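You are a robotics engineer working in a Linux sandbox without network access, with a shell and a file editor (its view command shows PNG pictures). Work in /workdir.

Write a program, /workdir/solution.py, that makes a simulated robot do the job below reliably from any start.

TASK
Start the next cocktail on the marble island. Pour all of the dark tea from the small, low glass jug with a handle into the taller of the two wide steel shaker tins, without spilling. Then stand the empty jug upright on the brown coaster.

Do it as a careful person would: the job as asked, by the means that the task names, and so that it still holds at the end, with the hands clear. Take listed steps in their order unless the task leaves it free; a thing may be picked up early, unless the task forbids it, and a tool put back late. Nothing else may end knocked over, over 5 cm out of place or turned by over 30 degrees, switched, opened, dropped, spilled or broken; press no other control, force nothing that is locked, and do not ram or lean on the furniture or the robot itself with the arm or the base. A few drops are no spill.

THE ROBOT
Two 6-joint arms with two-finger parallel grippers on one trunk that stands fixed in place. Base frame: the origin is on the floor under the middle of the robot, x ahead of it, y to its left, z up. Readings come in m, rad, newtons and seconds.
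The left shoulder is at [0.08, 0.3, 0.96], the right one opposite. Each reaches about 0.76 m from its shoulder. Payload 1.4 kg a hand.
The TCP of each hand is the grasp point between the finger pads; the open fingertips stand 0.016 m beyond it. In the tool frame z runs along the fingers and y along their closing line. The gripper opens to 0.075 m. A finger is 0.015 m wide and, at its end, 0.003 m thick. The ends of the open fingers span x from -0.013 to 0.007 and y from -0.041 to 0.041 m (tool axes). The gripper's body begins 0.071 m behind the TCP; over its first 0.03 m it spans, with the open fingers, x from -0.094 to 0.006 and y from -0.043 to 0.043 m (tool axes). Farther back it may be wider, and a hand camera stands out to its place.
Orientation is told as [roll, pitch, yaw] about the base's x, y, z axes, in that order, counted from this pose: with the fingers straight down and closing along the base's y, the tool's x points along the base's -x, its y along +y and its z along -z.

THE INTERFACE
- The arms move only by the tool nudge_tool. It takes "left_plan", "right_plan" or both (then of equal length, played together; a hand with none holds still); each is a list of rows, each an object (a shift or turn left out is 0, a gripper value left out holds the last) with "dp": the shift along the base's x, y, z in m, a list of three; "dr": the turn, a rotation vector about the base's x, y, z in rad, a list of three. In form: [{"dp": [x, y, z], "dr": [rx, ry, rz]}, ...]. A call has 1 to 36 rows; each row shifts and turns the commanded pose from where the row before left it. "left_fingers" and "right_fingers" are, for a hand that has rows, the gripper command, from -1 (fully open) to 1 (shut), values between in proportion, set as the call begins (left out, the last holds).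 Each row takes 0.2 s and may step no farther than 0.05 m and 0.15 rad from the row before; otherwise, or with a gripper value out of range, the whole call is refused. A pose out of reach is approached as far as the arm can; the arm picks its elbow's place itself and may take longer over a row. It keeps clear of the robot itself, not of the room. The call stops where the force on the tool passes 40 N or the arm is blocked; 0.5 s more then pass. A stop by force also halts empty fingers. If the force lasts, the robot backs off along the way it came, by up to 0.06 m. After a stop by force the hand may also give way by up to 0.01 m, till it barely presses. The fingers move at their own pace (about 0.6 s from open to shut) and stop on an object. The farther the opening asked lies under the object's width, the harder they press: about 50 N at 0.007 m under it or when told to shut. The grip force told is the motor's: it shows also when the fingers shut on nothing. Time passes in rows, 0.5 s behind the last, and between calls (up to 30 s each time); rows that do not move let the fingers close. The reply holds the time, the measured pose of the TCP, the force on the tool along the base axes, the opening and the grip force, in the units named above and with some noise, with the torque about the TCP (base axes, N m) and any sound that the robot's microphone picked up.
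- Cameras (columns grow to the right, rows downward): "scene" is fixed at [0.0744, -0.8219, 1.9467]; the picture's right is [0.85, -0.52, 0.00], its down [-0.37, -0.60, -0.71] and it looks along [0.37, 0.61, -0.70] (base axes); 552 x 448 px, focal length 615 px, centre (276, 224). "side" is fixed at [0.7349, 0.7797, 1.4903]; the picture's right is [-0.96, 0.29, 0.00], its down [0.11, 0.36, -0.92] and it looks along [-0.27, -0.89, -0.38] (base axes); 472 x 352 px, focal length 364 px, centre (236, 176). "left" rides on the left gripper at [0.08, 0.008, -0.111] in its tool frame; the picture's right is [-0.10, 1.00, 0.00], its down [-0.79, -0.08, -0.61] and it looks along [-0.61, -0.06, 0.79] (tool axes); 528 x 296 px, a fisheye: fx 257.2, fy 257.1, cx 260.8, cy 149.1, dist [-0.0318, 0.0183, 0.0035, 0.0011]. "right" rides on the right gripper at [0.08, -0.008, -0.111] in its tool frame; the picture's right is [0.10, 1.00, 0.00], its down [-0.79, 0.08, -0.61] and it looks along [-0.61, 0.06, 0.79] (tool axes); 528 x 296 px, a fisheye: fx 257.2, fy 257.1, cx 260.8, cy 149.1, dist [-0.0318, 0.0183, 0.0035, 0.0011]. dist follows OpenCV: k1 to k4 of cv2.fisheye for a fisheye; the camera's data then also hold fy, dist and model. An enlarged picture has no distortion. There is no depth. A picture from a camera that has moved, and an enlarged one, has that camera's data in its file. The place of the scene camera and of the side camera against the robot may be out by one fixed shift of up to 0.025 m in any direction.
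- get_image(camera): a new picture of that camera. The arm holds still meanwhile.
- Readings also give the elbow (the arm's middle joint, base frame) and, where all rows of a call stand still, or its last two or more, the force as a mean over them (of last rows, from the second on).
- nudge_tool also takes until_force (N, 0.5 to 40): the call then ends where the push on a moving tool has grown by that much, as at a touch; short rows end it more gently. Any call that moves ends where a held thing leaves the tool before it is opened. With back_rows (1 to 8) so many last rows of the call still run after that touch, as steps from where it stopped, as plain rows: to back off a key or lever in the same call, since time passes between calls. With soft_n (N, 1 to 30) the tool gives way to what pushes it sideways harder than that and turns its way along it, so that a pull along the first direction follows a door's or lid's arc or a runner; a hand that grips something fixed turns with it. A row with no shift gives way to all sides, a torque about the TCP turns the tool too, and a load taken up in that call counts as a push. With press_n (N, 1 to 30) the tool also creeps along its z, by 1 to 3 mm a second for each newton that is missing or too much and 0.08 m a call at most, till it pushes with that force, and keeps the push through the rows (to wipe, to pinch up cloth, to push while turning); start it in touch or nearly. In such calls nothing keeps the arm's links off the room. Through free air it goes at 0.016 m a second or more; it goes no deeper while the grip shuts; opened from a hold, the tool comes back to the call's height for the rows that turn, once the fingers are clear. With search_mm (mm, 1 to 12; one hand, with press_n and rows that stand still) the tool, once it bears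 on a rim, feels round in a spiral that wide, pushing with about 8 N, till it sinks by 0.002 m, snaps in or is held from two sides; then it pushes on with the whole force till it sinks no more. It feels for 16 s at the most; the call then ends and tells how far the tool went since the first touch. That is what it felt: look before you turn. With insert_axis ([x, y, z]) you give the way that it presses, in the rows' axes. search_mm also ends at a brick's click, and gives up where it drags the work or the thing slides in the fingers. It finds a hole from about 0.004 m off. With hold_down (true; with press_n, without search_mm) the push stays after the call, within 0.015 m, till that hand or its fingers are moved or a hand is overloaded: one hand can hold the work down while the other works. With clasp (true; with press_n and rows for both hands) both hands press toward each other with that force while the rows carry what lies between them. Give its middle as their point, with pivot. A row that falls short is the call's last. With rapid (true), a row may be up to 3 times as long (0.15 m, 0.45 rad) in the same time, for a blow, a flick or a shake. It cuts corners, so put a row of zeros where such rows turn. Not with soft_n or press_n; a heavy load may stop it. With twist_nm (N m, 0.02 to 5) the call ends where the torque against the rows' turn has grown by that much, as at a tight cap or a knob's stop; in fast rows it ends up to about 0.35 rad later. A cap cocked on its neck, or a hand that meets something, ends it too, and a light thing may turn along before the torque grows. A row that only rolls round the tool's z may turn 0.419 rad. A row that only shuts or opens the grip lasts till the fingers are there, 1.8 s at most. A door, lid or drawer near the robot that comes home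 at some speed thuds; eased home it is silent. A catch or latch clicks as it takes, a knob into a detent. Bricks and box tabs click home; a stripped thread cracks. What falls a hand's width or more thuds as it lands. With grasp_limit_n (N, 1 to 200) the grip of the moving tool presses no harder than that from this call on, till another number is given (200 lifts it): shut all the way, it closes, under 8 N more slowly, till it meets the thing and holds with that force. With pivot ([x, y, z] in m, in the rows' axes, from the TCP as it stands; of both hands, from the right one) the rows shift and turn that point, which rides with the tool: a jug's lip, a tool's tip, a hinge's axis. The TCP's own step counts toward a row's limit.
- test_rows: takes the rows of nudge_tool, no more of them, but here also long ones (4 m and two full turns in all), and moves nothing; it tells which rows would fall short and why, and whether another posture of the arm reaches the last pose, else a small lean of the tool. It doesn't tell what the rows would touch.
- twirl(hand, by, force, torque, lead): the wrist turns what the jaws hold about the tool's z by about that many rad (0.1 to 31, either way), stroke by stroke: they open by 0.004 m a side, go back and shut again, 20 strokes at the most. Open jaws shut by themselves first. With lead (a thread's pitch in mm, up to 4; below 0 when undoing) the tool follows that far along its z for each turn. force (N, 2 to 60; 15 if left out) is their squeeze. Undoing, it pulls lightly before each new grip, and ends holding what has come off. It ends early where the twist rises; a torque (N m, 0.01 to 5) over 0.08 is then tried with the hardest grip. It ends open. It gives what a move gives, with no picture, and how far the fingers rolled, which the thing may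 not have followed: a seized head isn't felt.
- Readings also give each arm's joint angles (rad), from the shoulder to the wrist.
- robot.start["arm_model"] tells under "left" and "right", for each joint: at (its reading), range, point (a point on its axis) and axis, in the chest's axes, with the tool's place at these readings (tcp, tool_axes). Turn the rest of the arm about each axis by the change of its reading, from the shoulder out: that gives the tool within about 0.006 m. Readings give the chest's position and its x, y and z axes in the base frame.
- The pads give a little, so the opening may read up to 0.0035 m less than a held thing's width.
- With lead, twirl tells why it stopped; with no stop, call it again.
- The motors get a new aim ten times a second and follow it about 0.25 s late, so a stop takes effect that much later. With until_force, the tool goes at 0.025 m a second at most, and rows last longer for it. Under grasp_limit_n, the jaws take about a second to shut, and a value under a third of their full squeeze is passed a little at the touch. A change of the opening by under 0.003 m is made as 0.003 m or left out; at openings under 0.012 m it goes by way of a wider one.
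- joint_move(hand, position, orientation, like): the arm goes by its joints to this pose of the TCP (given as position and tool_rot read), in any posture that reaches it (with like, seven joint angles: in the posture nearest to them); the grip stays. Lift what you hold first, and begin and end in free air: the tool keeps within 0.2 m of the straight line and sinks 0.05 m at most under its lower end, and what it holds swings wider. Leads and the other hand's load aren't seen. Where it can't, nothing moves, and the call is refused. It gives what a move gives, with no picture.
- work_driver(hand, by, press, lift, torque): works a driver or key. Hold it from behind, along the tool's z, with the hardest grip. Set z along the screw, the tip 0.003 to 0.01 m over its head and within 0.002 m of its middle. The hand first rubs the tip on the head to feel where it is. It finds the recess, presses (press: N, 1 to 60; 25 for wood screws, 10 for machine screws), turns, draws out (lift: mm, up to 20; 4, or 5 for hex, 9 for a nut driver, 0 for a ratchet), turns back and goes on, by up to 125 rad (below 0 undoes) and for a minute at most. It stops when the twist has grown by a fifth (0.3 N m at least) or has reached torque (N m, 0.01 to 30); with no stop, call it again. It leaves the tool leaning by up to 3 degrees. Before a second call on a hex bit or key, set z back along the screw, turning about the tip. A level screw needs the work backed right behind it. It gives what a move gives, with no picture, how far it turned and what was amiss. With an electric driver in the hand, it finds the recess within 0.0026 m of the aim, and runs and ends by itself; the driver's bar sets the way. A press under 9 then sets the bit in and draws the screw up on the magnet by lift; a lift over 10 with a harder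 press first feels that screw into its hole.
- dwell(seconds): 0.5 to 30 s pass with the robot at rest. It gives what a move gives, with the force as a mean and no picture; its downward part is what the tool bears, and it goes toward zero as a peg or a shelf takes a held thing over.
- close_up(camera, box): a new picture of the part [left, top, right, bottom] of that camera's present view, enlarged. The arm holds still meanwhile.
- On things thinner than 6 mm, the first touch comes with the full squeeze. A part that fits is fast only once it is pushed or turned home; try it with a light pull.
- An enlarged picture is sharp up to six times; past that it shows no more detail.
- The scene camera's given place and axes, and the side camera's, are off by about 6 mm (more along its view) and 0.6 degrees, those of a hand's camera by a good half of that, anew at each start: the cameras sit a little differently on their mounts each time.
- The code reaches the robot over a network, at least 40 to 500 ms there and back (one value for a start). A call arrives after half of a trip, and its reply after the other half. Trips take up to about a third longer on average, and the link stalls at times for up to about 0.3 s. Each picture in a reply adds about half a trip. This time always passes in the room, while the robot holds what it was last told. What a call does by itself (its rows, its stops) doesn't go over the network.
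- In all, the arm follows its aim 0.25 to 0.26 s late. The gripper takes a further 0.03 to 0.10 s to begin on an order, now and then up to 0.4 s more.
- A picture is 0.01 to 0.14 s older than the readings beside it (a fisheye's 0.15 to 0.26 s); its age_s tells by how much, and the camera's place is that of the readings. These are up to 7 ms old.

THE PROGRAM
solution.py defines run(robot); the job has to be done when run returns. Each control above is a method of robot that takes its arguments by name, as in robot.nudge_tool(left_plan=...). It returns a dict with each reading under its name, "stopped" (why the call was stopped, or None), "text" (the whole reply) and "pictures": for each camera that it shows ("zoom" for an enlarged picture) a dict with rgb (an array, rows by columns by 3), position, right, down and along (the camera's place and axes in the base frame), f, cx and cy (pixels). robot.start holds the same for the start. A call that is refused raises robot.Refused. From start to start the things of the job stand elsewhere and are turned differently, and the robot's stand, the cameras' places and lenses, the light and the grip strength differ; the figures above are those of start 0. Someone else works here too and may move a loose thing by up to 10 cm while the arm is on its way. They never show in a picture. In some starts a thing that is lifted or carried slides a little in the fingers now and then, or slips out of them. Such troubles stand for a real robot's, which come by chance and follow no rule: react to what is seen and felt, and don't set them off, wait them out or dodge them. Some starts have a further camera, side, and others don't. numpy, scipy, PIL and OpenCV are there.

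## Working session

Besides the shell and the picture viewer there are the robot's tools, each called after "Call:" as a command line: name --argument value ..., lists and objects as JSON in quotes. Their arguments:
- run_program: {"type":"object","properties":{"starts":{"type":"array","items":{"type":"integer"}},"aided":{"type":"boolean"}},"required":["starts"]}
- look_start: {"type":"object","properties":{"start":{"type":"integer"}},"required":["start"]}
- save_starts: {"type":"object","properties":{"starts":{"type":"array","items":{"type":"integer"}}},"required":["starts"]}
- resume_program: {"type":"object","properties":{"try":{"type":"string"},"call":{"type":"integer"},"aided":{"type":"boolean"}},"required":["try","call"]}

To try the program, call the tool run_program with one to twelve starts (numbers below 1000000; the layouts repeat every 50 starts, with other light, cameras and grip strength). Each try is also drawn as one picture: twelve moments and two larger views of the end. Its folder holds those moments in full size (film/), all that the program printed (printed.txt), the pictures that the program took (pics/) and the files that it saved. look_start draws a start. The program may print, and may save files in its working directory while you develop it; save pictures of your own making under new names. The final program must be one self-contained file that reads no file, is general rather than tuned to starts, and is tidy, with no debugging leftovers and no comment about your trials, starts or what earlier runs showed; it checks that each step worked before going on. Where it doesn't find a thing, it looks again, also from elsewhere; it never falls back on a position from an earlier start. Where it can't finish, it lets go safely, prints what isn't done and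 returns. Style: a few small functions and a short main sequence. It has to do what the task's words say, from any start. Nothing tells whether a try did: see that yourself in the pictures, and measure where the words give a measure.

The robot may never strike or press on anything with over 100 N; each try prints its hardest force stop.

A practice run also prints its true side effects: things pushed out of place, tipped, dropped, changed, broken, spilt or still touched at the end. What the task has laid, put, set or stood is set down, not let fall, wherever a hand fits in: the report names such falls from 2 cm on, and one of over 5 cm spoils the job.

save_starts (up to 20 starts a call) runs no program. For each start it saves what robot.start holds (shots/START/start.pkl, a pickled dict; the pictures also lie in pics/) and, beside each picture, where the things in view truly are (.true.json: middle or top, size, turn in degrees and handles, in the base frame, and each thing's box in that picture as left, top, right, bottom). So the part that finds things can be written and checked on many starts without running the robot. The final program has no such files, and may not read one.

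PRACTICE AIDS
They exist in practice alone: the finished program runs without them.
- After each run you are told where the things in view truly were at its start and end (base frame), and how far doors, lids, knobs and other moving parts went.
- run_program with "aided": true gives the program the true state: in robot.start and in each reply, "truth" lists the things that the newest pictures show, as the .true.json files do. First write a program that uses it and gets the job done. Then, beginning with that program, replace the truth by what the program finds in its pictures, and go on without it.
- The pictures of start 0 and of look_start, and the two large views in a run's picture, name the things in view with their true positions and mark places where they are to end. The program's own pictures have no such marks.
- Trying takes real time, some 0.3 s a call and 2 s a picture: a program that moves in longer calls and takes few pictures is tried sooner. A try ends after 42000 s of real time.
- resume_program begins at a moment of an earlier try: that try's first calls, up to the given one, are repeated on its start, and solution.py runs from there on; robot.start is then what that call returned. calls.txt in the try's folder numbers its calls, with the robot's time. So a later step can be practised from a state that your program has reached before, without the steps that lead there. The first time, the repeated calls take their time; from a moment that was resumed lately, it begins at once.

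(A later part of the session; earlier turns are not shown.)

```bash
cd /workdir && ls && wc -l src/*.py && cat src/a_geom.py
```

```text
aided_main.py
bench.py
brief.py
collect_main.py
dev_head.py
dv.py
e1.py
e2.py
e3.py
ed.py
exp1.py
exp2.py
exp3.py
exp4.py
feas.py
feas2.py
fit0.py
harness.py
kin.py
lay.py
mk.sh
mont.py
ov.py
pics
runs
shots
show.py
solution.py
src
src_v1
src_v2
src_v3
start0
survey_main.py
t1.py
t10.py
t11.py
t12.py
t13.py
t14.py
t15.py
t16.py
t17.py
t18.py
t19.py
t2.py
t20.py
t21.py
t22.py
t23.py
t24.py
t25.py
t26.py
t27.py
t28.py
t29.py
t3.py
t30.py
t31.py
t32.py
t33.py
t34.py
t4.py
t5.py
t6.py
t7.py
t8.py
t9.py
tplan.py
v
  361 src/a_geom.py
  163 src/b_fit.py
  180 src/c_find.py
  142 src/d_hand.py
  253 src/e_job.py
 1099 total
"""Pour the tea from the glass jug into the tall shaker tin, then stand the jug on the coaster.

The jug is wider than the gripper opens, so the right hand holds it by its handle and tips it
sideways. The left hand pinches its wall to help raise it while it is full, and takes it to the
coaster if the right one does not reach. If the handle does not face the hand that needs it, the jug
is first turned on the counter.

Poses are 4x4 matrices in the base frame; a thing's origin is the middle of its foot, and the jug's
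x axis points from the handle to the spout.
"""
from contextlib import suppress
from itertools import product
from typing import Callable, NamedTuple

import cv2
import numpy as np
from scipy.spatial.transform import Rotation

UP = np.array([0.0, 0.0, 1.0])
COUNTER_Z = 0.915
JUG_RIM, JUG_WALL, JUG_HEIGHT = 0.046, 0.041, 0.066
TIN_RIM, TIN_HEIGHT = 0.0465, 0.175
COASTER_RADIUS, COASTER_HEIGHT = 0.0507, 0.006
SHOULDERS = {"left": np.array([0.06, 0.3, 0.96]), "right": np.array([0.06, -0.3, 0.96])}
CLEARANCE = 0.015
OPENING = 0.034


class Trouble(Exception):
    """A step did not work."""


# ---------------------------------------------------------------- poses

def frame(position=(0, 0, 0), rotvec=(0, 0, 0)):
    """Pose (or stack of poses) from a position and a rotation vector."""
    position, rotvec = np.broadcast_arrays(np.asarray(position, float), np.asarray(rotvec, float))
    stack = position.shape[:-1]
    pose = np.zeros(stack + (4, 4))
    pose[..., :3, :3] = Rotation.from_rotvec(rotvec.reshape(-1, 3).copy()).as_matrix().reshape(stack + (3, 3))
    pose[..., :3, 3], pose[..., 3, 3] = position, 1
    return pose


def level(angle):
    """Horizontal unit vector(s) at this angle from the x axis."""
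    return np.stack([np.cos(angle), np.sin(angle), np.zeros_like(angle, float)], -1)


def upright(position, yaw=0.0):
    return frame(position, np.multiply.outer(yaw, UP))


def tool(position, heading, tilt):
    """Hand pose with the fingers raised by tilt from straight down, towards the heading."""
    return upright(position, heading) @ frame(rotvec=(0, np.pi - tilt, 0))


def shifted(pose, by):
    return frame(by) @ pose


def apply(pose, points):
    return points @ pose[..., :3, :3].swapaxes(-1, -2) + pose[..., None, :3, 3]


def place_of(pose):
    return pose[..., :3, 3]


def angle_of(vector):
    return np.arctan2(vector[..., 1], vector[..., 0])


def yaw_of(pose):
    return angle_of(pose[..., :3, 0])


def wrap(angle):
    return (angle + np.pi) % (2 * np.pi) - np.pi


def apart(a, b):
    """Horizontal distance between two poses."""
    return np.linalg.norm((place_of(a) - place_of(b))[..., :2], axis=-1)


def bearing(hand, pose):
    """Direction in which the pose lies from this hand's shoulder."""
    return angle_of(place_of(pose) - hand.shoulder)


def stood_up(pose, point):
    """The pose made upright, with this point of it left in place."""
    turned = upright((0, 0, 0), yaw_of(pose))
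    return shifted(turned, (apply(pose, point) - apply(turned, point))[0])


def drawn_back(pose, by, up=0.0):
    """The hand's pose moved back from where its fingers point, and up."""
    return shifted(pose, up * UP - by * level(angle_of(pose[..., :3, 2])))


def drawn_in(hand, pose, by, up=0.0):
    """The pose moved towards this hand's shoulder, and up."""
    return shifted(pose, up * UP - by * level(bearing(hand, pose)))


def step_between(a, b):
    """Shift and turn (base axes) that lead from pose a to pose b."""
    turn = b[..., :3, :3] @ a[..., :3, :3].swapaxes(-1, -2)
    return place_of(b) - place_of(a), Rotation.from_matrix(turn).as_rotvec()


def along(waypoints, at):
    """Poses on the straight legs through the waypoints, at these fractional indices."""
    waypoints = np.asarray(waypoints)
    leg = np.minimum(np.asarray(at).astype(int), len(waypoints) - 2)
    shift, turn = step_between(waypoints[leg], waypoints[leg + 1])
    part = (at - leg)[:, None]
    poses = frame(rotvec=part * turn) @ waypoints[leg]
    poses[:, :3, 3] = place_of(waypoints[leg]) + part * shift
    return poses


# ---------------------------------------------------------------- reach and clearance

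HAND_BALLS = np.array([
    [-0.003, 0, 0.0, 0.02], [-0.02, 0, -0.035, 0.035], [-0.02, 0, -0.075, 0.05], [-0.065, 0, -0.07, 0.05],
    [-0.044, 0, -0.125, 0.04], [-0.044, 0, -0.17, 0.05], [0.08, 0, -0.111, 0.018], [0.04, 0, -0.115, 0.012]])
JUG_POINTS = np.concatenate([radius * level(np.linspace(0, 2 * np.pi, 16, endpoint=False)) + height * UP
                             for radius, height in ((JUG_WALL, 0), (JUG_WALL, 0.03), (JUG_RIM, JUG_HEIGHT))])


def arm_slack(hand, poses):
    """Reach to spare in m (0.1 m for each rad to a joint's end), and balls round the forearm."""
    upper, fore, link = 0.264, 0.2522, 0.0737
    wrist = place_of(poses) - 0.044 * poses[..., :3, 0] - 0.167 * poses[..., :3, 2] - hand.shoulder
    out = level(angle_of(wrist))
    across = np.cross(UP, out)
    fingers, camera_side = poses[..., :3, 2], poses[..., :3, 0]
    pitch = np.arctan2((fingers * out).sum(-1), fingers[..., 2]) % (2 * np.pi)
    sway = np.arcsin(np.clip((fingers * across).sum(-1), -1, 1))
    forward = (wrist * out).sum(-1) - 0.02 - link * np.sin(pitch)
    height = wrist[..., 2] - link * np.cos(pitch)
    span = np.hypot(forward, height)
    bend = np.arccos(np.clip((span ** 2 - upper ** 2 - fore ** 2) / (2 * upper * fore), -1, 1))
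    lean = np.arctan2(forward, height) - np.arctan2(fore * np.sin(bend), upper + fore * np.cos(bend))
    unrolled = np.cos(pitch)[..., None] * out - np.sin(pitch)[..., None] * UP
    roll = np.arccos(np.clip((camera_side * unrolled).sum(-1), -1, 1))
    joints = np.minimum.reduce([1.536 - abs(pitch - lean - bend - 0.24), 1.536 - abs(sway), 2.059 - roll, 2.8 - bend])
    slope = np.sin(lean + bend)[..., None] * out + np.cos(lean + bend)[..., None] * UP
    end = hand.shoulder + (0.02 + forward[..., None]) * out + height[..., None] * UP
    forearm = np.stack([end - back * slope for back in (0.0, 0.07, 0.14)], -2)
    return np.minimum(upper + fore - span, 0.1 * joints), forearm


def gap_to(posts, points, radii=0.0):
    """Least distance from balls to upright cylinders (x, y, radius, top)."""
    gap = np.full(points.shape[:-2], np.inf)
    for x, y, radius, top in posts:
        beside, above = np.hypot(points[..., 0] - x, points[..., 1] - y) - radius, points[..., 2] - top
        distance = np.hypot(np.maximum(beside, 0), np.maximum(above, 0)) + np.minimum(np.maximum(beside, above), 0)
        gap = np.minimum(gap, (distance - radii).min(-1))
    return gap


def margin(hand, poses, posts):
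    """How safely the arm takes these poses, in m: below 0 it falls short or comes too near a post."""
    slack, forearm = arm_slack(hand, poses)
    gap = np.minimum(gap_to(posts, apply(poses, HAND_BALLS[:, :3]), HAND_BALLS[:, 3]), gap_to(posts, forearm, 0.04))
    return np.minimum(slack - 0.004, gap - CLEARANCE)


def room_between(hand, poses, helper, helper_poses):
    """The margin between this hand and the helper's forearm, by the readings that the robot goes by."""
    forearm = arm_slack(helper, helper_poses)[1] - helper.offset
    balls = apply(poses, HAND_BALLS[:, :3]) - hand.offset
    return (np.linalg.norm(forearm[..., None, :] - balls[..., None, :, :], axis=-1) - HAND_BALLS[:, 3]).min((-1, -2)) - 0.095


def risk_of(margins):
    return np.exp(np.minimum(-margins / 0.008, 20))


def path_risk(hand, waypoints, posts):
    """The least margin on a path, for the arm and the jug if it is held, and how long the path runs tight."""
    poses = along(waypoints, np.linspace(0, len(waypoints) - 1, 12 * len(waypoints)))
    margins = margin(hand, poses[2:], posts)
    if hand.grip is not None:
        margins = np.minimum(margins, gap_to(posts, apply(poses[2:] @ np.linalg.inv(hand.grip), JUG_POINTS)) - 0.008)
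    lengths = np.linalg.norm(np.diff(place_of(poses[1:]), axis=0), axis=1)
    return margins.min(), lengths @ (np.maximum(0.025 - margins, 0) + 0.003) ** 2


# ---------------------------------------------------------------- grips: the hand's pose in the jug's frame

def wall_grip(angle, side):
    """A pinch on the wall at this angle from the spout, with the fingers pointing along it to one side."""
    return (upright((0, 0, 0), angle) @ frame((0.044, 0, 0.061), (0, 0.12, 0))
            @ tool((0, 0, 0), side * np.pi / 2, np.radians(60)))


GRIP_TILT = np.radians(52)
HANDLE_GRIP = tool((-0.062, 0, 0.029), 0.0, GRIP_TILT)
WALL_GRIPS = [wall_grip(angle, side) for angle in np.radians(np.r_[-135:-34:10, 35:136:10]) for side in (1, -1)]
HELPER_GRIPS = [wall_grip(angle, -1) for angle in np.radians([45, 55])]


def levelled(grip):
    """The grip as it is once the jug has swung back upright about the pinch."""
    return tool(place_of(grip), angle_of(grip[:3, 2]), GRIP_TILT)


def droop(grip):
    """How far the jug's foot hangs down for having swung about the pinch."""
    return -apply(levelled(grip) @ np.linalg.inv(grip), JUG_POINTS)[:, 2].min()


def has_slid(grip):
    """Whether the handle no longer lies well between the fingers."""
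    shift, turn = step_between(HANDLE_GRIP, grip)
    return np.linalg.norm(shift) > 0.012 or np.linalg.norm(turn) > 0.35


def way_in(hand, jugs, grip):
    """The hand's poses for taking the jug: looking at it, just clear of it, and gripping it."""
    at = jugs @ grip
    far, near = ((0.05, 0.05), (0.03, 0.012)) if grip is HANDLE_GRIP else ((0.075, 0.045), (0.02, 0.035))
    return np.array([drawn_in(hand, drawn_back(at, *far), 0.025), drawn_back(at, *near), at])


def hold_margin(hand, jugs, grip, posts):
    return margin(hand, way_in(hand, jugs, grip), posts).min(0)


def hold_risk(hand, jugs, grip, posts):
    """The risk of taking the jug so; it is higher where that has failed before."""
    failures = sum((apart(jugs, jug) < 0.025) & (abs(wrap(yaw_of(jugs) - yaw_of(jug))) < 0.3)
                   for tried, jug in hand.failures if tried is grip)
    return risk_of(hold_margin(hand, jugs, grip, posts)) + 0.15 * failures


def lift_risks(hand, helper, jugs, posts):
    """The risk of taking the jug with both hands, for each of the helper's grips."""
    return hold_risk(hand, jugs, HANDLE_GRIP, posts) + np.array([
        hold_risk(helper, jugs, pinch, posts) + risk_of(room_between(hand, jugs @ HANDLE_GRIP, helper, jugs @ pinch))
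        for pinch in HELPER_GRIPS])


# ---------------------------------------------------------------- plans

NOSE_UP = np.array([0.0, -0.21, 0.0])    # carried like this, the jug goes farther than when it is level
TURNS = np.radians(np.arange(0, 360, 7.5))
POUR_TILTS = np.radians(np.arange(0, 121, 10.0))
LIP_HEIGHTS = np.array([0.108, 0.105, 0.097, 0.086, 0.074, 0.061, 0.047, 0.035, 0.025, 0.02, 0.019, 0.021, 0.025])
LIP_LEADS = np.array([0.0, 0.005, 0.009, 0.011, 0.011, 0.01, 0.008, 0.004, 0.0, 0.0, 0.0, 0.0, 0.0])


def pour_poses(hand, tin, headings, swings, short):
    """Jug poses that tip it to its right with the lip over the tin's middle.

    The heading and the lip's place on the rim (its swing towards the spout) each run from a first
    to a last value; short draws the lip towards the arm till the tea begins to flow. At first the
    lip leads the middle, so that drops which run down the jug's side fall into the tin too.
    """
    part = np.linspace(0, 1, len(POUR_TILTS))
    heading = headings[0] + part * (headings[1] - headings[0])
    lip_angle = swings[0] + part * (swings[1] - swings[0]) - np.pi / 2
    outward = level(heading + lip_angle)
    pulled = np.interp(POUR_TILTS, np.radians([0, 20, 40]), [0.045 + short, short, 0])
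    lip = (place_of(tin) + np.outer(TIN_HEIGHT + LIP_HEIGHTS, UP) + LIP_LEADS[:, None] * outward
           - np.outer(pulled, level(bearing(hand, tin))))
    tipped = frame(lip, POUR_TILTS[:, None] * np.cross(UP, outward))
    raised = frame(rotvec=np.outer(np.interp(POUR_TILTS, np.radians([10, 50]), [1, 0]), NOSE_UP))
    return tipped @ upright((0, 0, 0), heading) @ raised @ frame(-JUG_RIM * level(lip_angle) - JUG_HEIGHT * UP)


def plan_pour(hand, tin, posts):
    """The jug's poses for the pour that leaves the arm most to spare, and their margin."""
    headings = bearing(hand, tin) + np.radians([-45, -30, -20, -10, 0, 15])
    options = list(product(product(headings, headings), product(np.radians([-50, -35, -20]), np.radians([-20, -10, 0])),
                           (0.0, 0.015, 0.03)))
    jugs = np.array([pour_poses(hand, tin, *option) for option in options])
    margins = margin(hand, jugs @ hand.grip, posts)
    strain = np.array([15 * short + 0.3 * abs(h[1] - h[0]) - 0.2 * s[0] for h, s, short in options])
    best = np.argmin(risk_of(margins).sum(-1) + strain)
    return jugs[best], margins[best].min()


def beside(hand, tin):
    """The jug's pose a little above the tin and to its left, from where the hand sees the tin's mouth."""
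    radial = bearing(hand, tin)
    place = place_of(tin) + (TIN_HEIGHT + 0.04) * UP - 0.07 * level(radial) + 0.09 * level(radial + np.pi / 2)
    return upright(place, radial) @ frame(rotvec=NOSE_UP)


def overhead(hand, pose):
    """The jug's pose over this place, higher than the tin and within the arm's reach."""
    reach = min(np.linalg.norm((place_of(pose) - hand.shoulder)[:2]), 0.56)
    place = hand.shoulder + reach * level(bearing(hand, pose))
    return upright([*place[:2], COUNTER_Z + TIN_HEIGHT + 0.04], bearing(hand, pose)) @ frame(rotvec=NOSE_UP)


def free_poses(jug, tin, coaster):
    """The jug's own pose, and others near it in the strip between tin and coaster."""
    x, y, z = place_of(jug)
    nearest = min(x, place_of(coaster)[0] + 0.03)
    spots = upright([(u, y + v, z) for u in np.linspace(nearest, x, 3) for v in np.arange(-0.09, 0.091, 0.03)])
    free = (apart(spots, tin) > 0.15) & (apart(spots, coaster) > 0.115)
    between = (place_of(spots)[:, 1] > place_of(tin)[1]) & (place_of(spots)[:, 1] < place_of(coaster)[1])
    places = [place_of(jug), *place_of(spots[free & between])]
    return upright(np.repeat(places, len(TURNS), 0), np.tile(yaw_of(jug) + TURNS, len(places)))


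def plan_move(jugs, at_once, hands, posts, holder=None):
    """The next step on the safest way from the first of these poses to one with a low risk of being taken at once.

    Gives a hand (the holder, if one has the handle now), its grip and the pose to move the jug to,
    or None if the jug is best taken as it stands.
    """
    holds = list(product(hands, [HANDLE_GRIP] + WALL_GRIPS))
    risk = np.array([hold_risk(hand, jugs, grip, posts) + 0.05 * (grip is not HANDLE_GRIP) for hand, grip in holds])
    to_come = at_once
    for _ in range(4):
        roughly = sum(np.roll(to_come.reshape(-1, len(TURNS)), by, 1) for by in range(-2, 3)).ravel() / 5
        to_come = np.minimum(to_come, (0.15 + risk + (risk + roughly).min(1, keepdims=True)).min(0))
    onward = risk + roughly + 0.3 * apart(jugs, jugs[0]) + 0.005 * abs(wrap(yaw_of(jugs) - yaw_of(jugs[0])))
    total = 0.15 + risk[:, 0] + onward.min(1)
    if holder is not None:
        total[[hand is not holder or grip is not HANDLE_GRIP for hand, grip in holds]] = np.inf
    elif at_once[0] <= total.min():
        return None
    best = np.argmin(total)
    return *holds[best], jugs[np.argmin(onward[best])]


def plan_lift(hand, helper, pinch, jug, tin, posts):
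    """The jug's poses for two hands: raised clear of the tin, then as far towards it as the helper reaches."""
    def margins(jugs):
        held, pinched = jugs @ hand.grip, jugs @ pinch
        return np.minimum.reduce([
            margin(hand, held, posts), margin(helper, pinched, posts), margin(helper, shifted(pinched, 0.055 * UP), posts),
            room_between(hand, held, helper, pinched), gap_to(posts, apply(jugs, JUG_POINTS)) - CLEARANCE])

    goal, parts = beside(hand, tin), np.linspace(0, 1, 11)
    tops = [upright((jug[0, 3] - back, jug[1, 3] + aside, goal[2, 3]), (yaw_of(jug) + yaw_of(goal)) / 2) @ frame(rotvec=NOSE_UP)
            for back, aside in product(np.arange(0, 0.16, 0.025), np.arange(-0.1, 0.11, 0.025))]
    top = min(tops, key=lambda top: risk_of(margins(along([jug, top], parts))).sum() + 2 * apart(top, goal))
    onward = along([top, goal], parts)
    return [top, onward[np.cumprod(margins(onward[1:]) > 0.01).sum()]]


def plan_landing(hand, coaster, posts):
    """The jug's pose on the coaster that this arm reaches best, and its margin."""
    radial = bearing(hand, coaster)
    turn, short = np.array(list(product(np.radians(np.arange(-40, 41, 5.0)), (-0.002, 0.003)))).T
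    jugs = upright(place_of(coaster) + COASTER_HEIGHT * UP - np.outer(short, level(radial)), radial + turn)
    margins = hold_margin(hand, jugs, HANDLE_GRIP, posts)
    best = np.argmax(np.minimum(margins, 0.02) - 0.5 * short - 0.002 * abs(turn))
    return jugs[best], margins[best]
```

```bash
cd /workdir && cat src/b_fit.py src/c_find.py
```

```text
# ---------------------------------------------------------------- fitting outlines to pictures

def project(picture, points):
    """Columns and rows at which points appear."""
    relative = (points - picture["position"]) @ np.array([picture["right"], picture["down"], picture["along"]]).T
    x, y, z = np.moveaxis(relative, -1, 0)
    if "dist" in picture:
        radius = np.hypot(x, y) + 1e-9
        angle = np.arctan2(radius, z)
        scale = angle * np.polyval([*picture["dist"][::-1], 1], angle ** 2) / radius
    else:
        scale = 1 / np.maximum(z, 1e-3)
    return (picture["cx"] - 0.5 + picture["f"] * x * scale,
            picture["cy"] - 0.5 + picture.get("fy", picture["f"]) * y * scale)


def pixels_per_metre(picture, point):
    return picture["f"] / np.linalg.norm(point - picture["position"])


def sample(image, columns, rows):
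    return cv2.remap(image, columns.astype(np.float32), rows.astype(np.float32), cv2.INTER_LINEAR)


def blurred(image, sigma):
    return cv2.GaussianBlur(image, (0, 0), sigma)


def edge_field(rgb):
    """Direction of sharp edges and thin lines as a doubled-angle vector, however faint, and their strength."""
    image = blurred(rgb.astype(np.float32), 0.6)
    image -= blurred(image, 1.7)
    dx, dy = cv2.Sobel(image, -1, 1, 0, scale=1 / 8), cv2.Sobel(image, -1, 0, 1, scale=1 / 8)
    xx, yy, xy = (dx * dx).sum(-1), (dy * dy).sum(-1), (dx * dy).sum(-1)
    energy = xx + yy
    grain = np.median(energy[::3, ::3]) + 0.1
    weight = 1 / (energy + 0.6 * blurred(energy, 2.0) + 1.5 * grain)
    strength = -1.5 / (1 + np.sqrt(energy / grain) / 5)
    return np.dstack([(yy - xx) * weight, -2 * xy * weight, strength - strength.mean()])


def brownness(rgb):
    """A grey picture in which cork is light, whatever its grain and shadows."""
    red, _, blue = np.moveaxis(blurred(rgb.astype(np.float32), 1.0) + 8, -1, 0)
    return np.dstack([400 * (red - blue) / (red + blue)] * 3)


def curve(points):
    """Points along a line, each with the line's direction."""
    direction = np.gradient(points, axis=0)
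    return np.hstack([points, direction / np.linalg.norm(direction, axis=1, keepdims=True)])


def ring(radii, heights, angles):
    return curve(np.reshape(radii, (-1, 1)) * level(angles) + np.outer(heights, UP))


def flanks(radii, heights, eye, grow):
    """The two silhouette lines of a turned body with this profile."""
    z = np.linspace(heights[0], heights[-1], 24)
    radius = np.interp(z, heights, radii) + grow
    opening = np.arccos(np.clip((radius + np.gradient(radius, z) * (eye[2] - z)) / np.hypot(*eye[:2]), -1, 1))
    return np.vstack([ring(radius, z, angle_of(eye) + side * opening) for side in (1, -1)])


def glass_outline(eye, grow):
    """The jug's rim, flanks and rounded foot as seen from the eye, swollen by grow."""
    above = np.copysign(1, eye[2])
    front = np.linspace(-1.5, 1.5, 48) + np.arccos(above)
    under = np.arctan2(above * (np.cos(front) * np.hypot(*eye[:2]) - 0.04), abs(eye[2]))
    corner = max(0.003 + grow, 0.0)
    return np.vstack([ring(0.0455 + grow, 0.0655, np.linspace(0, 2 * np.pi, 72)),
                      ring(0.0374 + corner * np.cos(under), 0.003 - corner * np.sin(under), angle_of(eye) + front),
                      flanks((0.0406, 0.0412, 0.042, 0.0432, 0.0453), (0.005, 0.016, 0.04, 0.052, 0.061), eye, grow)])


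def handle_outline(eye, grow):
    """The two sides of the handle's loop, and the spout."""
    sweep = np.linspace(-1.75, 1.9, 30)
    loop = curve(np.outer(np.cos(sweep), (-0.0182, 0, 0)) + np.outer(np.sin(sweep), (-0.0033, 0, 0.0204))
                 + (-0.0502, 0, 0.0344))
    across = np.cross(loop[:, 3:], eye - loop[:, :3])
    across = np.pad((0.0035 + grow) * across / np.linalg.norm(across, axis=1, keepdims=True), ((0, 0), (0, 3)))
    angles = np.linspace(-0.3, 0.3, 21)
    return np.vstack([loop + across, loop - across, ring(0.0546 + grow - 0.024 * abs(angles), 0.0653, angles)])


def tin_outline(eye, grow):
    angles = np.linspace(0, 2 * np.pi, 96)
    return np.vstack([ring(0.046 + grow, TIN_HEIGHT + 0.5 * grow * np.cos(angles), angle_of(-eye) + angles),
                      flanks((0.0384, 0.0435, 0.045, 0.0462), (0.06, 0.12, 0.14, 0.17), eye, grow)])


def coaster_outline(eye, grow):
    front = angle_of(eye) + np.linspace(-1.5, 1.5, 36)
    return np.vstack([ring(COASTER_RADIUS + grow, -0.7 * grow, front),
                      ring(COASTER_RADIUS + grow, COASTER_HEIGHT + 0.7 * grow, front + np.pi)])


def lines_of(outlines, picture, pose, gap):
    """Points, directions and weights of a thing's outlines: edges belong on them, and not a gap outside."""
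    eye = (picture["position"] - place_of(pose)) @ pose[:3, :3]
    return np.vstack([np.pad(outline(eye, grow), ((0, 0), (0, 1)), constant_values=weight)
                      for outline in outlines for grow, weight in ((-gap, 0.3), (0.0, 1.0), (gap, -0.9))])


def agreement(picture, field, lines, poses):
    """How well the lines at each pose lie on the picture's edges: about 0 by chance."""
    u, v = project(picture, apply(poses, lines[:, :3]))
    ends = project(picture, apply(poses[0], np.stack([lines[:, :3], lines[:, :3] + 0.001 * lines[:, 3:6]])))
    du, dv = np.diff(ends, axis=1)[:, 0]
    length = np.hypot(du, dv) + 1e-6
    wanted = np.stack([(du * du - dv * dv) / length, 2 * du * dv / length, length], 1)[:, :field.shape[2]] * lines[:, 6:]
    return sample(field, u, v).reshape(len(poses), -1) @ wanted.ravel() / (length.max() * (lines[:, 6] == 1).sum())


def fit(picture, outlines, guess, spread, pivot):
    """The pose near the guess whose outlines fit the picture best, and their agreement.

    spread gives the expected errors along and about the thing's own axes, turns about the pivot.
    """
    def poses_at(offsets):
        steps = offsets * spread
        return guess @ frame(pivot + steps[:, :3], steps[:, 3:]) @ frame(np.negative(pivot))

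    random = np.random.default_rng(0)
    directions = picture["edges"][..., :2].copy()
    scale = pixels_per_metre(picture, place_of(guess) + pivot[2] * UP)
    offsets = np.vstack([np.zeros(6), random.normal(size=(8000, 6))])
    for sigma in np.geomspace(np.clip(0.15 * max(spread[:3]) * scale, 1.5, 6.0), 1.0, 6):
        field = blurred(directions, sigma)
        lines = lines_of(outlines, picture, poses_at(offsets[:1])[0], max(0.002, 1.5 * sigma / scale))
        for _ in range(4):
            score = agreement(picture, field, lines, poses_at(offsets))
            order = np.argsort(0.004 * (offsets ** 2).sum(1) / sigma - score)[:80]
            best, quality = offsets[order], score[order[0]]
            parents, a, b = best[random.integers(len(best), size=(3, 600))]
            children = parents + random.uniform(0, 0.8, (600, 1)) * (a - b) + 0.01 * sigma * random.normal(size=(600, 6))
            offsets = np.vstack([best, children])
    return poses_at(best[:1])[0], quality


def turned_to_fit(picture, jug, reluctance):
    """The jug turned about its axis to where handle and spout show; each rad of turn costs this much agreement."""
    field = blurred(picture["edges"], 1.6)
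    body = lines_of([glass_outline], picture, jug, 0.003)
    width = round(0.0018 * pixels_per_metre(picture, place_of(jug)))
    for u, v in zip(*project(picture, apply(jug, body[body[:, 6] > 0, :3]))):
        cv2.circle(field, (round(u), round(v)), width, (0, 0, 0), -1)
    turns = np.radians(np.arange(-180, 180, 3.0))
    poses = jug @ upright((0, 0, 0), turns)
    votes = [agreement(picture, field, lines_of([handle_outline], picture, pose, 0.003), pose[None])[0] for pose in poses]
    return poses[np.argmax(votes - reluctance * abs(turns))]


def shows_tea(picture, jug):
    """Whether the bottom of the jug is clearly bluer than the rest of the picture."""
    rgb = picture["rgb"].astype(np.float32) + 8
    tint = np.log(rgb[..., 2] / rgb[..., 1])
    points = 0.03 * level(np.radians(np.r_[-130:-59:5, 60:131:5])) + 0.008 * UP
    return np.median(sample(tint, *project(picture, apply(jug[None], points)))) > np.median(tint) + 0.1


# ---------------------------------------------------------------- finding the things

class Kind(NamedTuple):
    """What a thing looks like."""
    name: str
    outline: Callable
    middle: float       # height of the point that cameras aim at
    disc: tuple         # radius and height of its telling colour from above, and how much the disc's edge tells
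    colour: Callable    # that colour's strength, from log red, green and blue against the marble
    sure: float         # agreement from which a fit counts in a search
    likely: float       # and where the thing is known to be
    image: Callable = np.asarray    # makes the picture in which its outline shows best


JUG = Kind("jug", glass_outline, 0.033, (0.039, 0.03, 1), lambda r, g, b: 2.5 * (b - r), 0.1, 0.095)
TIN = Kind("tall tin", tin_outline, TIN_HEIGHT, (TIN_RIM, TIN_HEIGHT, 3), lambda r, g, b: 0.4 * g - b - 0.15, 0.23, 0.11)
COASTER = Kind("coaster", coaster_outline, COASTER_HEIGHT, (COASTER_RADIUS, COASTER_HEIGHT, 3),
               lambda r, g, b: 2 * (r - b) - 0.3, 0.26, 0.18, brownness)

# Expected errors of a guess: along and about the thing's axes, in m and rad.
WIDE = np.array([0.05, 0.05, 0.02, 0.02, 0.02, 0.05])
FIXED = np.array([0.02, 0.02, 0.02, 0.005, 0.005, 0.05])
FAR = np.array([0.025, 0.025, 0.025, 0.04, 0.04, 0.05])
NEAR = np.array([0.013, 0.013, 0.013, 0.04, 0.04, 0.05])
FINE = np.array([0.005, 0.005, 0.005, 0.03, 0.03, 0.05])
HELD = np.array([0.004, 0.003, 0.008, 0.03, 0.12, 0.04])


def likely_places(picture, kind):
    """Where on the counter the picture shows a disc of the thing's colour and size, best first."""
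    step, (radius, height, edge_weight) = 0.002, kind.disc
    x, y = np.meshgrid(np.arange(0.33, 0.93, step), np.arange(-0.55, 0.55, step), indexing="ij")
    grid = np.dstack([x, y, np.full_like(x, COUNTER_Z)])
    view = sample(picture["rgb"].astype(np.float32), *project(picture, grid + height * UP))
    light = view.sum(-1)
    marble = np.median(view[light >= 0.6 * np.percentile(light, 90)], 0)
    cue = np.clip(kind.colour(*np.moveaxis(np.log((view + 8) / (marble + 8)), -1, 0)), 0, 1) * (light > 0)
    dv, du = np.mgrid[-34:35, -34:35]
    out, doubled = np.hypot(du, dv) * step / radius, 2 * np.arctan2(dv, du)
    disc, rim, around = (zone / zone.sum() for zone in (out < 0.9, abs(out - 1) < 0.03, (out > 1.1) & (out < 1.35)))
    edges = blurred(edge_field(view), 1.0)
    roundness = -cv2.filter2D(edges[..., 0], -1, np.cos(doubled) * rim) - cv2.filter2D(edges[..., 1], -1, np.sin(doubled) * rim)
    colour = cv2.filter2D(cue, -1, disc)
    score = colour - 0.3 * cv2.filter2D(cue, -1, around) + edge_weight * roundness
    score -= 1.5 * np.maximum(np.hypot(x - 0.5, y) - 0.25, 0)
    peaks = (score == cv2.dilate(score, np.ones((31, 31)))) & (colour > 0.3) & (x > 0.4) & (x < 0.82) & (abs(y) < 0.47)
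    return [upright(place) for place in grid[peaks][np.argsort(-score[peaks])[:4]]]


def on_counter(pose, camera, is_fixed):
    """The pose put on the counter by what the camera knows least: a fixed one the range, a hand's its pitch."""
    ray, drop = place_of(pose) - camera["position"], camera["position"][2] - COUNTER_Z
    scale = drop / -ray[2] if is_fixed else np.sqrt(max(ray @ ray - drop ** 2, 0) / (ray[:2] @ ray[:2]))
    return upright([*(camera["position"] + scale * ray)[:2], COUNTER_Z], yaw_of(pose))


class Sight:
    """Where the things stand. The fixed cameras set the frame; a hand's camera fits that hand into it."""

    def __init__(self, robot, hands):
        self.robot, self.hands = robot, {hand.name: hand for hand in hands}
        self.fixed = [camera for camera in ("scene", "side") if camera in robot.start["pictures"]]
        self.at = {}
        self.picture = None     # the newest enlarged picture

    def posts(self, *kinds):
        sizes = {TIN: (TIN_RIM, TIN_HEIGHT), JUG: (JUG_RIM, JUG_HEIGHT)}
        return [(*self.at[kind][:2, 3], sizes[kind][0], self.at[kind][2, 3] + sizes[kind][1])
                for kind in kinds if kind in self.at]

    def placed(self, camera, picture):
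        """The picture with a hand camera's place corrected as the hand's is."""
        offset = self.hands[camera].offset if camera in self.hands else 0
        return {**picture, "position": np.add(picture["position"], offset)}

    def enlarge(self, camera, kind, pose, radius):
        """Take an enlarged picture of the thing at this pose; False if that is out of view."""
        view = self.robot.start["pictures"][camera]
        if camera in self.hands:
            pose = self.hands[camera].first_pose @ np.linalg.inv(self.hands[camera].pose) @ pose
        point = apply(pose, kind.middle * UP)[0]
        centre, size = np.array(project(view, point)), np.array(view["rgb"].shape[1::-1])
        if (centre < 0).any() or (centre > size).any():
            return False
        half = radius * pixels_per_metre(view, point)
        box = [int(edge) for edge in (*np.clip(centre - half, 0, size - 20), *np.clip(centre + half, 20, size))]
        self.picture = self.placed(camera, self.robot.close_up(camera=camera, box=box)["pictures"]["zoom"])
        self.picture["edges"] = edge_field(kind.image(self.picture["rgb"]))
        return True

    def measure(self, camera, kind, guess, spread, searching=False):
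        """The thing's pose near the guess as this camera sees it, and the fit's agreement: 0 if it isn't there."""
        if not self.enlarge(camera, kind, guess, 0.06 + 2 * spread[0]):
            return guess, 0.0
        if camera in self.fixed and kind is not TIN and TIN in self.at:
            mouth = place_of(self.at[TIN]) + ring(1.05 * TIN_RIM, TIN_HEIGHT, np.linspace(0, 6, 24))[:, :3]
            cv2.fillConvexPoly(self.picture["edges"], np.stack(project(self.picture, mouth), 1).astype(np.int32), (0, 0, 0))
        middle = kind.middle * UP
        pose, quality = fit(self.picture, [kind.outline], guess, spread, middle)
        if kind is JUG:
            as_guessed = pose @ frame(rotvec=wrap(yaw_of(guess) - yaw_of(pose)) * UP)
            turned = turned_to_fit(self.picture, as_guessed, 0.0 if searching else 0.18)
            pose, quality = fit(self.picture, [glass_outline, handle_outline], turned, np.minimum(spread, FINE), middle)
        is_near = apart(stood_up(pose, middle), guess) < 2.4 * spread[0] or searching and quality > 1.5 * kind.sure
        return pose, quality if is_near and quality > kind.likely else 0.0

    def guesses(self, picture, kind, spread):
        """Where to look for the thing: by its colour, and at and around its last place if it has one."""
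        places = likely_places(picture, kind)
        if kind not in self.at:
            return [(place, spread) for place in places]
        last = self.at[kind]
        return [(last, spread), *((place, spread) for place in places if 0.02 < apart(place, last) < 0.15), (last, WIDE)]

    def search(self, kind, cameras):
        """Find the thing with one of these cameras; whether that worked."""
        for camera in cameras:
            is_fixed = camera in self.fixed
            picture = self.placed(camera, self.robot.get_image(camera=camera)["pictures"][camera])
            best, found = kind.sure, None
            for guess, spread in self.guesses(picture, kind, FIXED if is_fixed else FAR):
                if best > 1.3 * kind.sure or spread is WIDE and (found is not None or kind is not JUG):
                    break
                pose, quality = self.measure(camera, kind, guess, spread, searching=True)
                if kind in self.at:
                    quality *= 1.25 if apart(pose, self.at[kind]) < 0.012 else 1.0
                if quality > best and abs(pose[2, 3] - COUNTER_Z) < 0.05:
                    best, found = quality, pose
            if found is not None:
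                self.at[kind] = on_counter(found, picture, True) if is_fixed else stood_up(found, kind.middle * UP)
                return True
        return False

    def align(self, hand):
        """Correct the hand's place roughly, by a thing that it sees from afar and a fixed camera sees too."""
        for kind in (JUG, COASTER):
            if self.search(kind, self.fixed):
                pose, quality = self.measure(hand.name, kind, self.at[kind], FAR)
                if quality:
                    seen = 0.6 * place_of(pose) + 0.4 * place_of(on_counter(pose, self.picture, False))
                    return hand.relocate(place_of(self.at[kind]) - seen)

    def track(self, hand, kind, spread, point):
        """Whether the hand sees the thing about where it is known to be; if so, that point of it corrects the hand's place."""
        hand.wait()
        pose, quality = self.measure(hand.name, kind, self.at[kind], spread)
        if quality:
            hand.relocate(place_of(self.at[kind]) - place_of(stood_up(pose, point)))
            self.at[kind] = upright(place_of(self.at[kind]), yaw_of(pose))
        return quality > 0

    def confirm(self, hand, kind, point):
        """Track the thing, looking for it anew if it is not in its place. Reflections can pass for the tin, so it always is."""
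        if kind is TIN:
            self.search(TIN, self.fixed)
        return (self.track(hand, kind, NEAR, point)
                or self.search(kind, self.fixed + [hand.name]) and self.track(hand, kind, FAR, point))

    def follow(self, hand, pinch):
        """Where the jug stands that this hand is sliding by this pinch: as it sees it, or else as if it had kept its place in the fingers."""
        hand.wait()
        guess = stood_up(hand.pose @ np.linalg.inv(pinch), place_of(pinch))
        pose, quality = self.measure(hand.name, JUG, guess, NEAR)
        jug = stood_up(pose, place_of(pinch)) if quality else guess
        self.at[JUG] = upright([*jug[:2, 3], self.at[JUG][2, 3]], yaw_of(jug))
        return self.at[JUG]

    def check_grip(self, hand):
        """Measure how the jug now lies in the fingers of the resting hand, and return its pose."""
        jug, pinch = hand.pose @ np.linalg.inv(hand.grip), place_of(hand.grip)
        if self.enlarge(hand.name, JUG, jug, 0.08):
            (kept, kept_quality), (swung, swung_quality) = (
                fit(self.picture, [glass_outline, handle_outline], jug @ frame(pinch, (0, swing, 0)) @ frame(-pinch), HELD, pinch)
                for swing in (0.0, 0.35))
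            if max(kept_quality, swung_quality) > JUG.likely:
                jug = swung if swung_quality > kept_quality + 0.005 else kept
                hand.grip = np.linalg.inv(jug) @ hand.pose
        return jug
```

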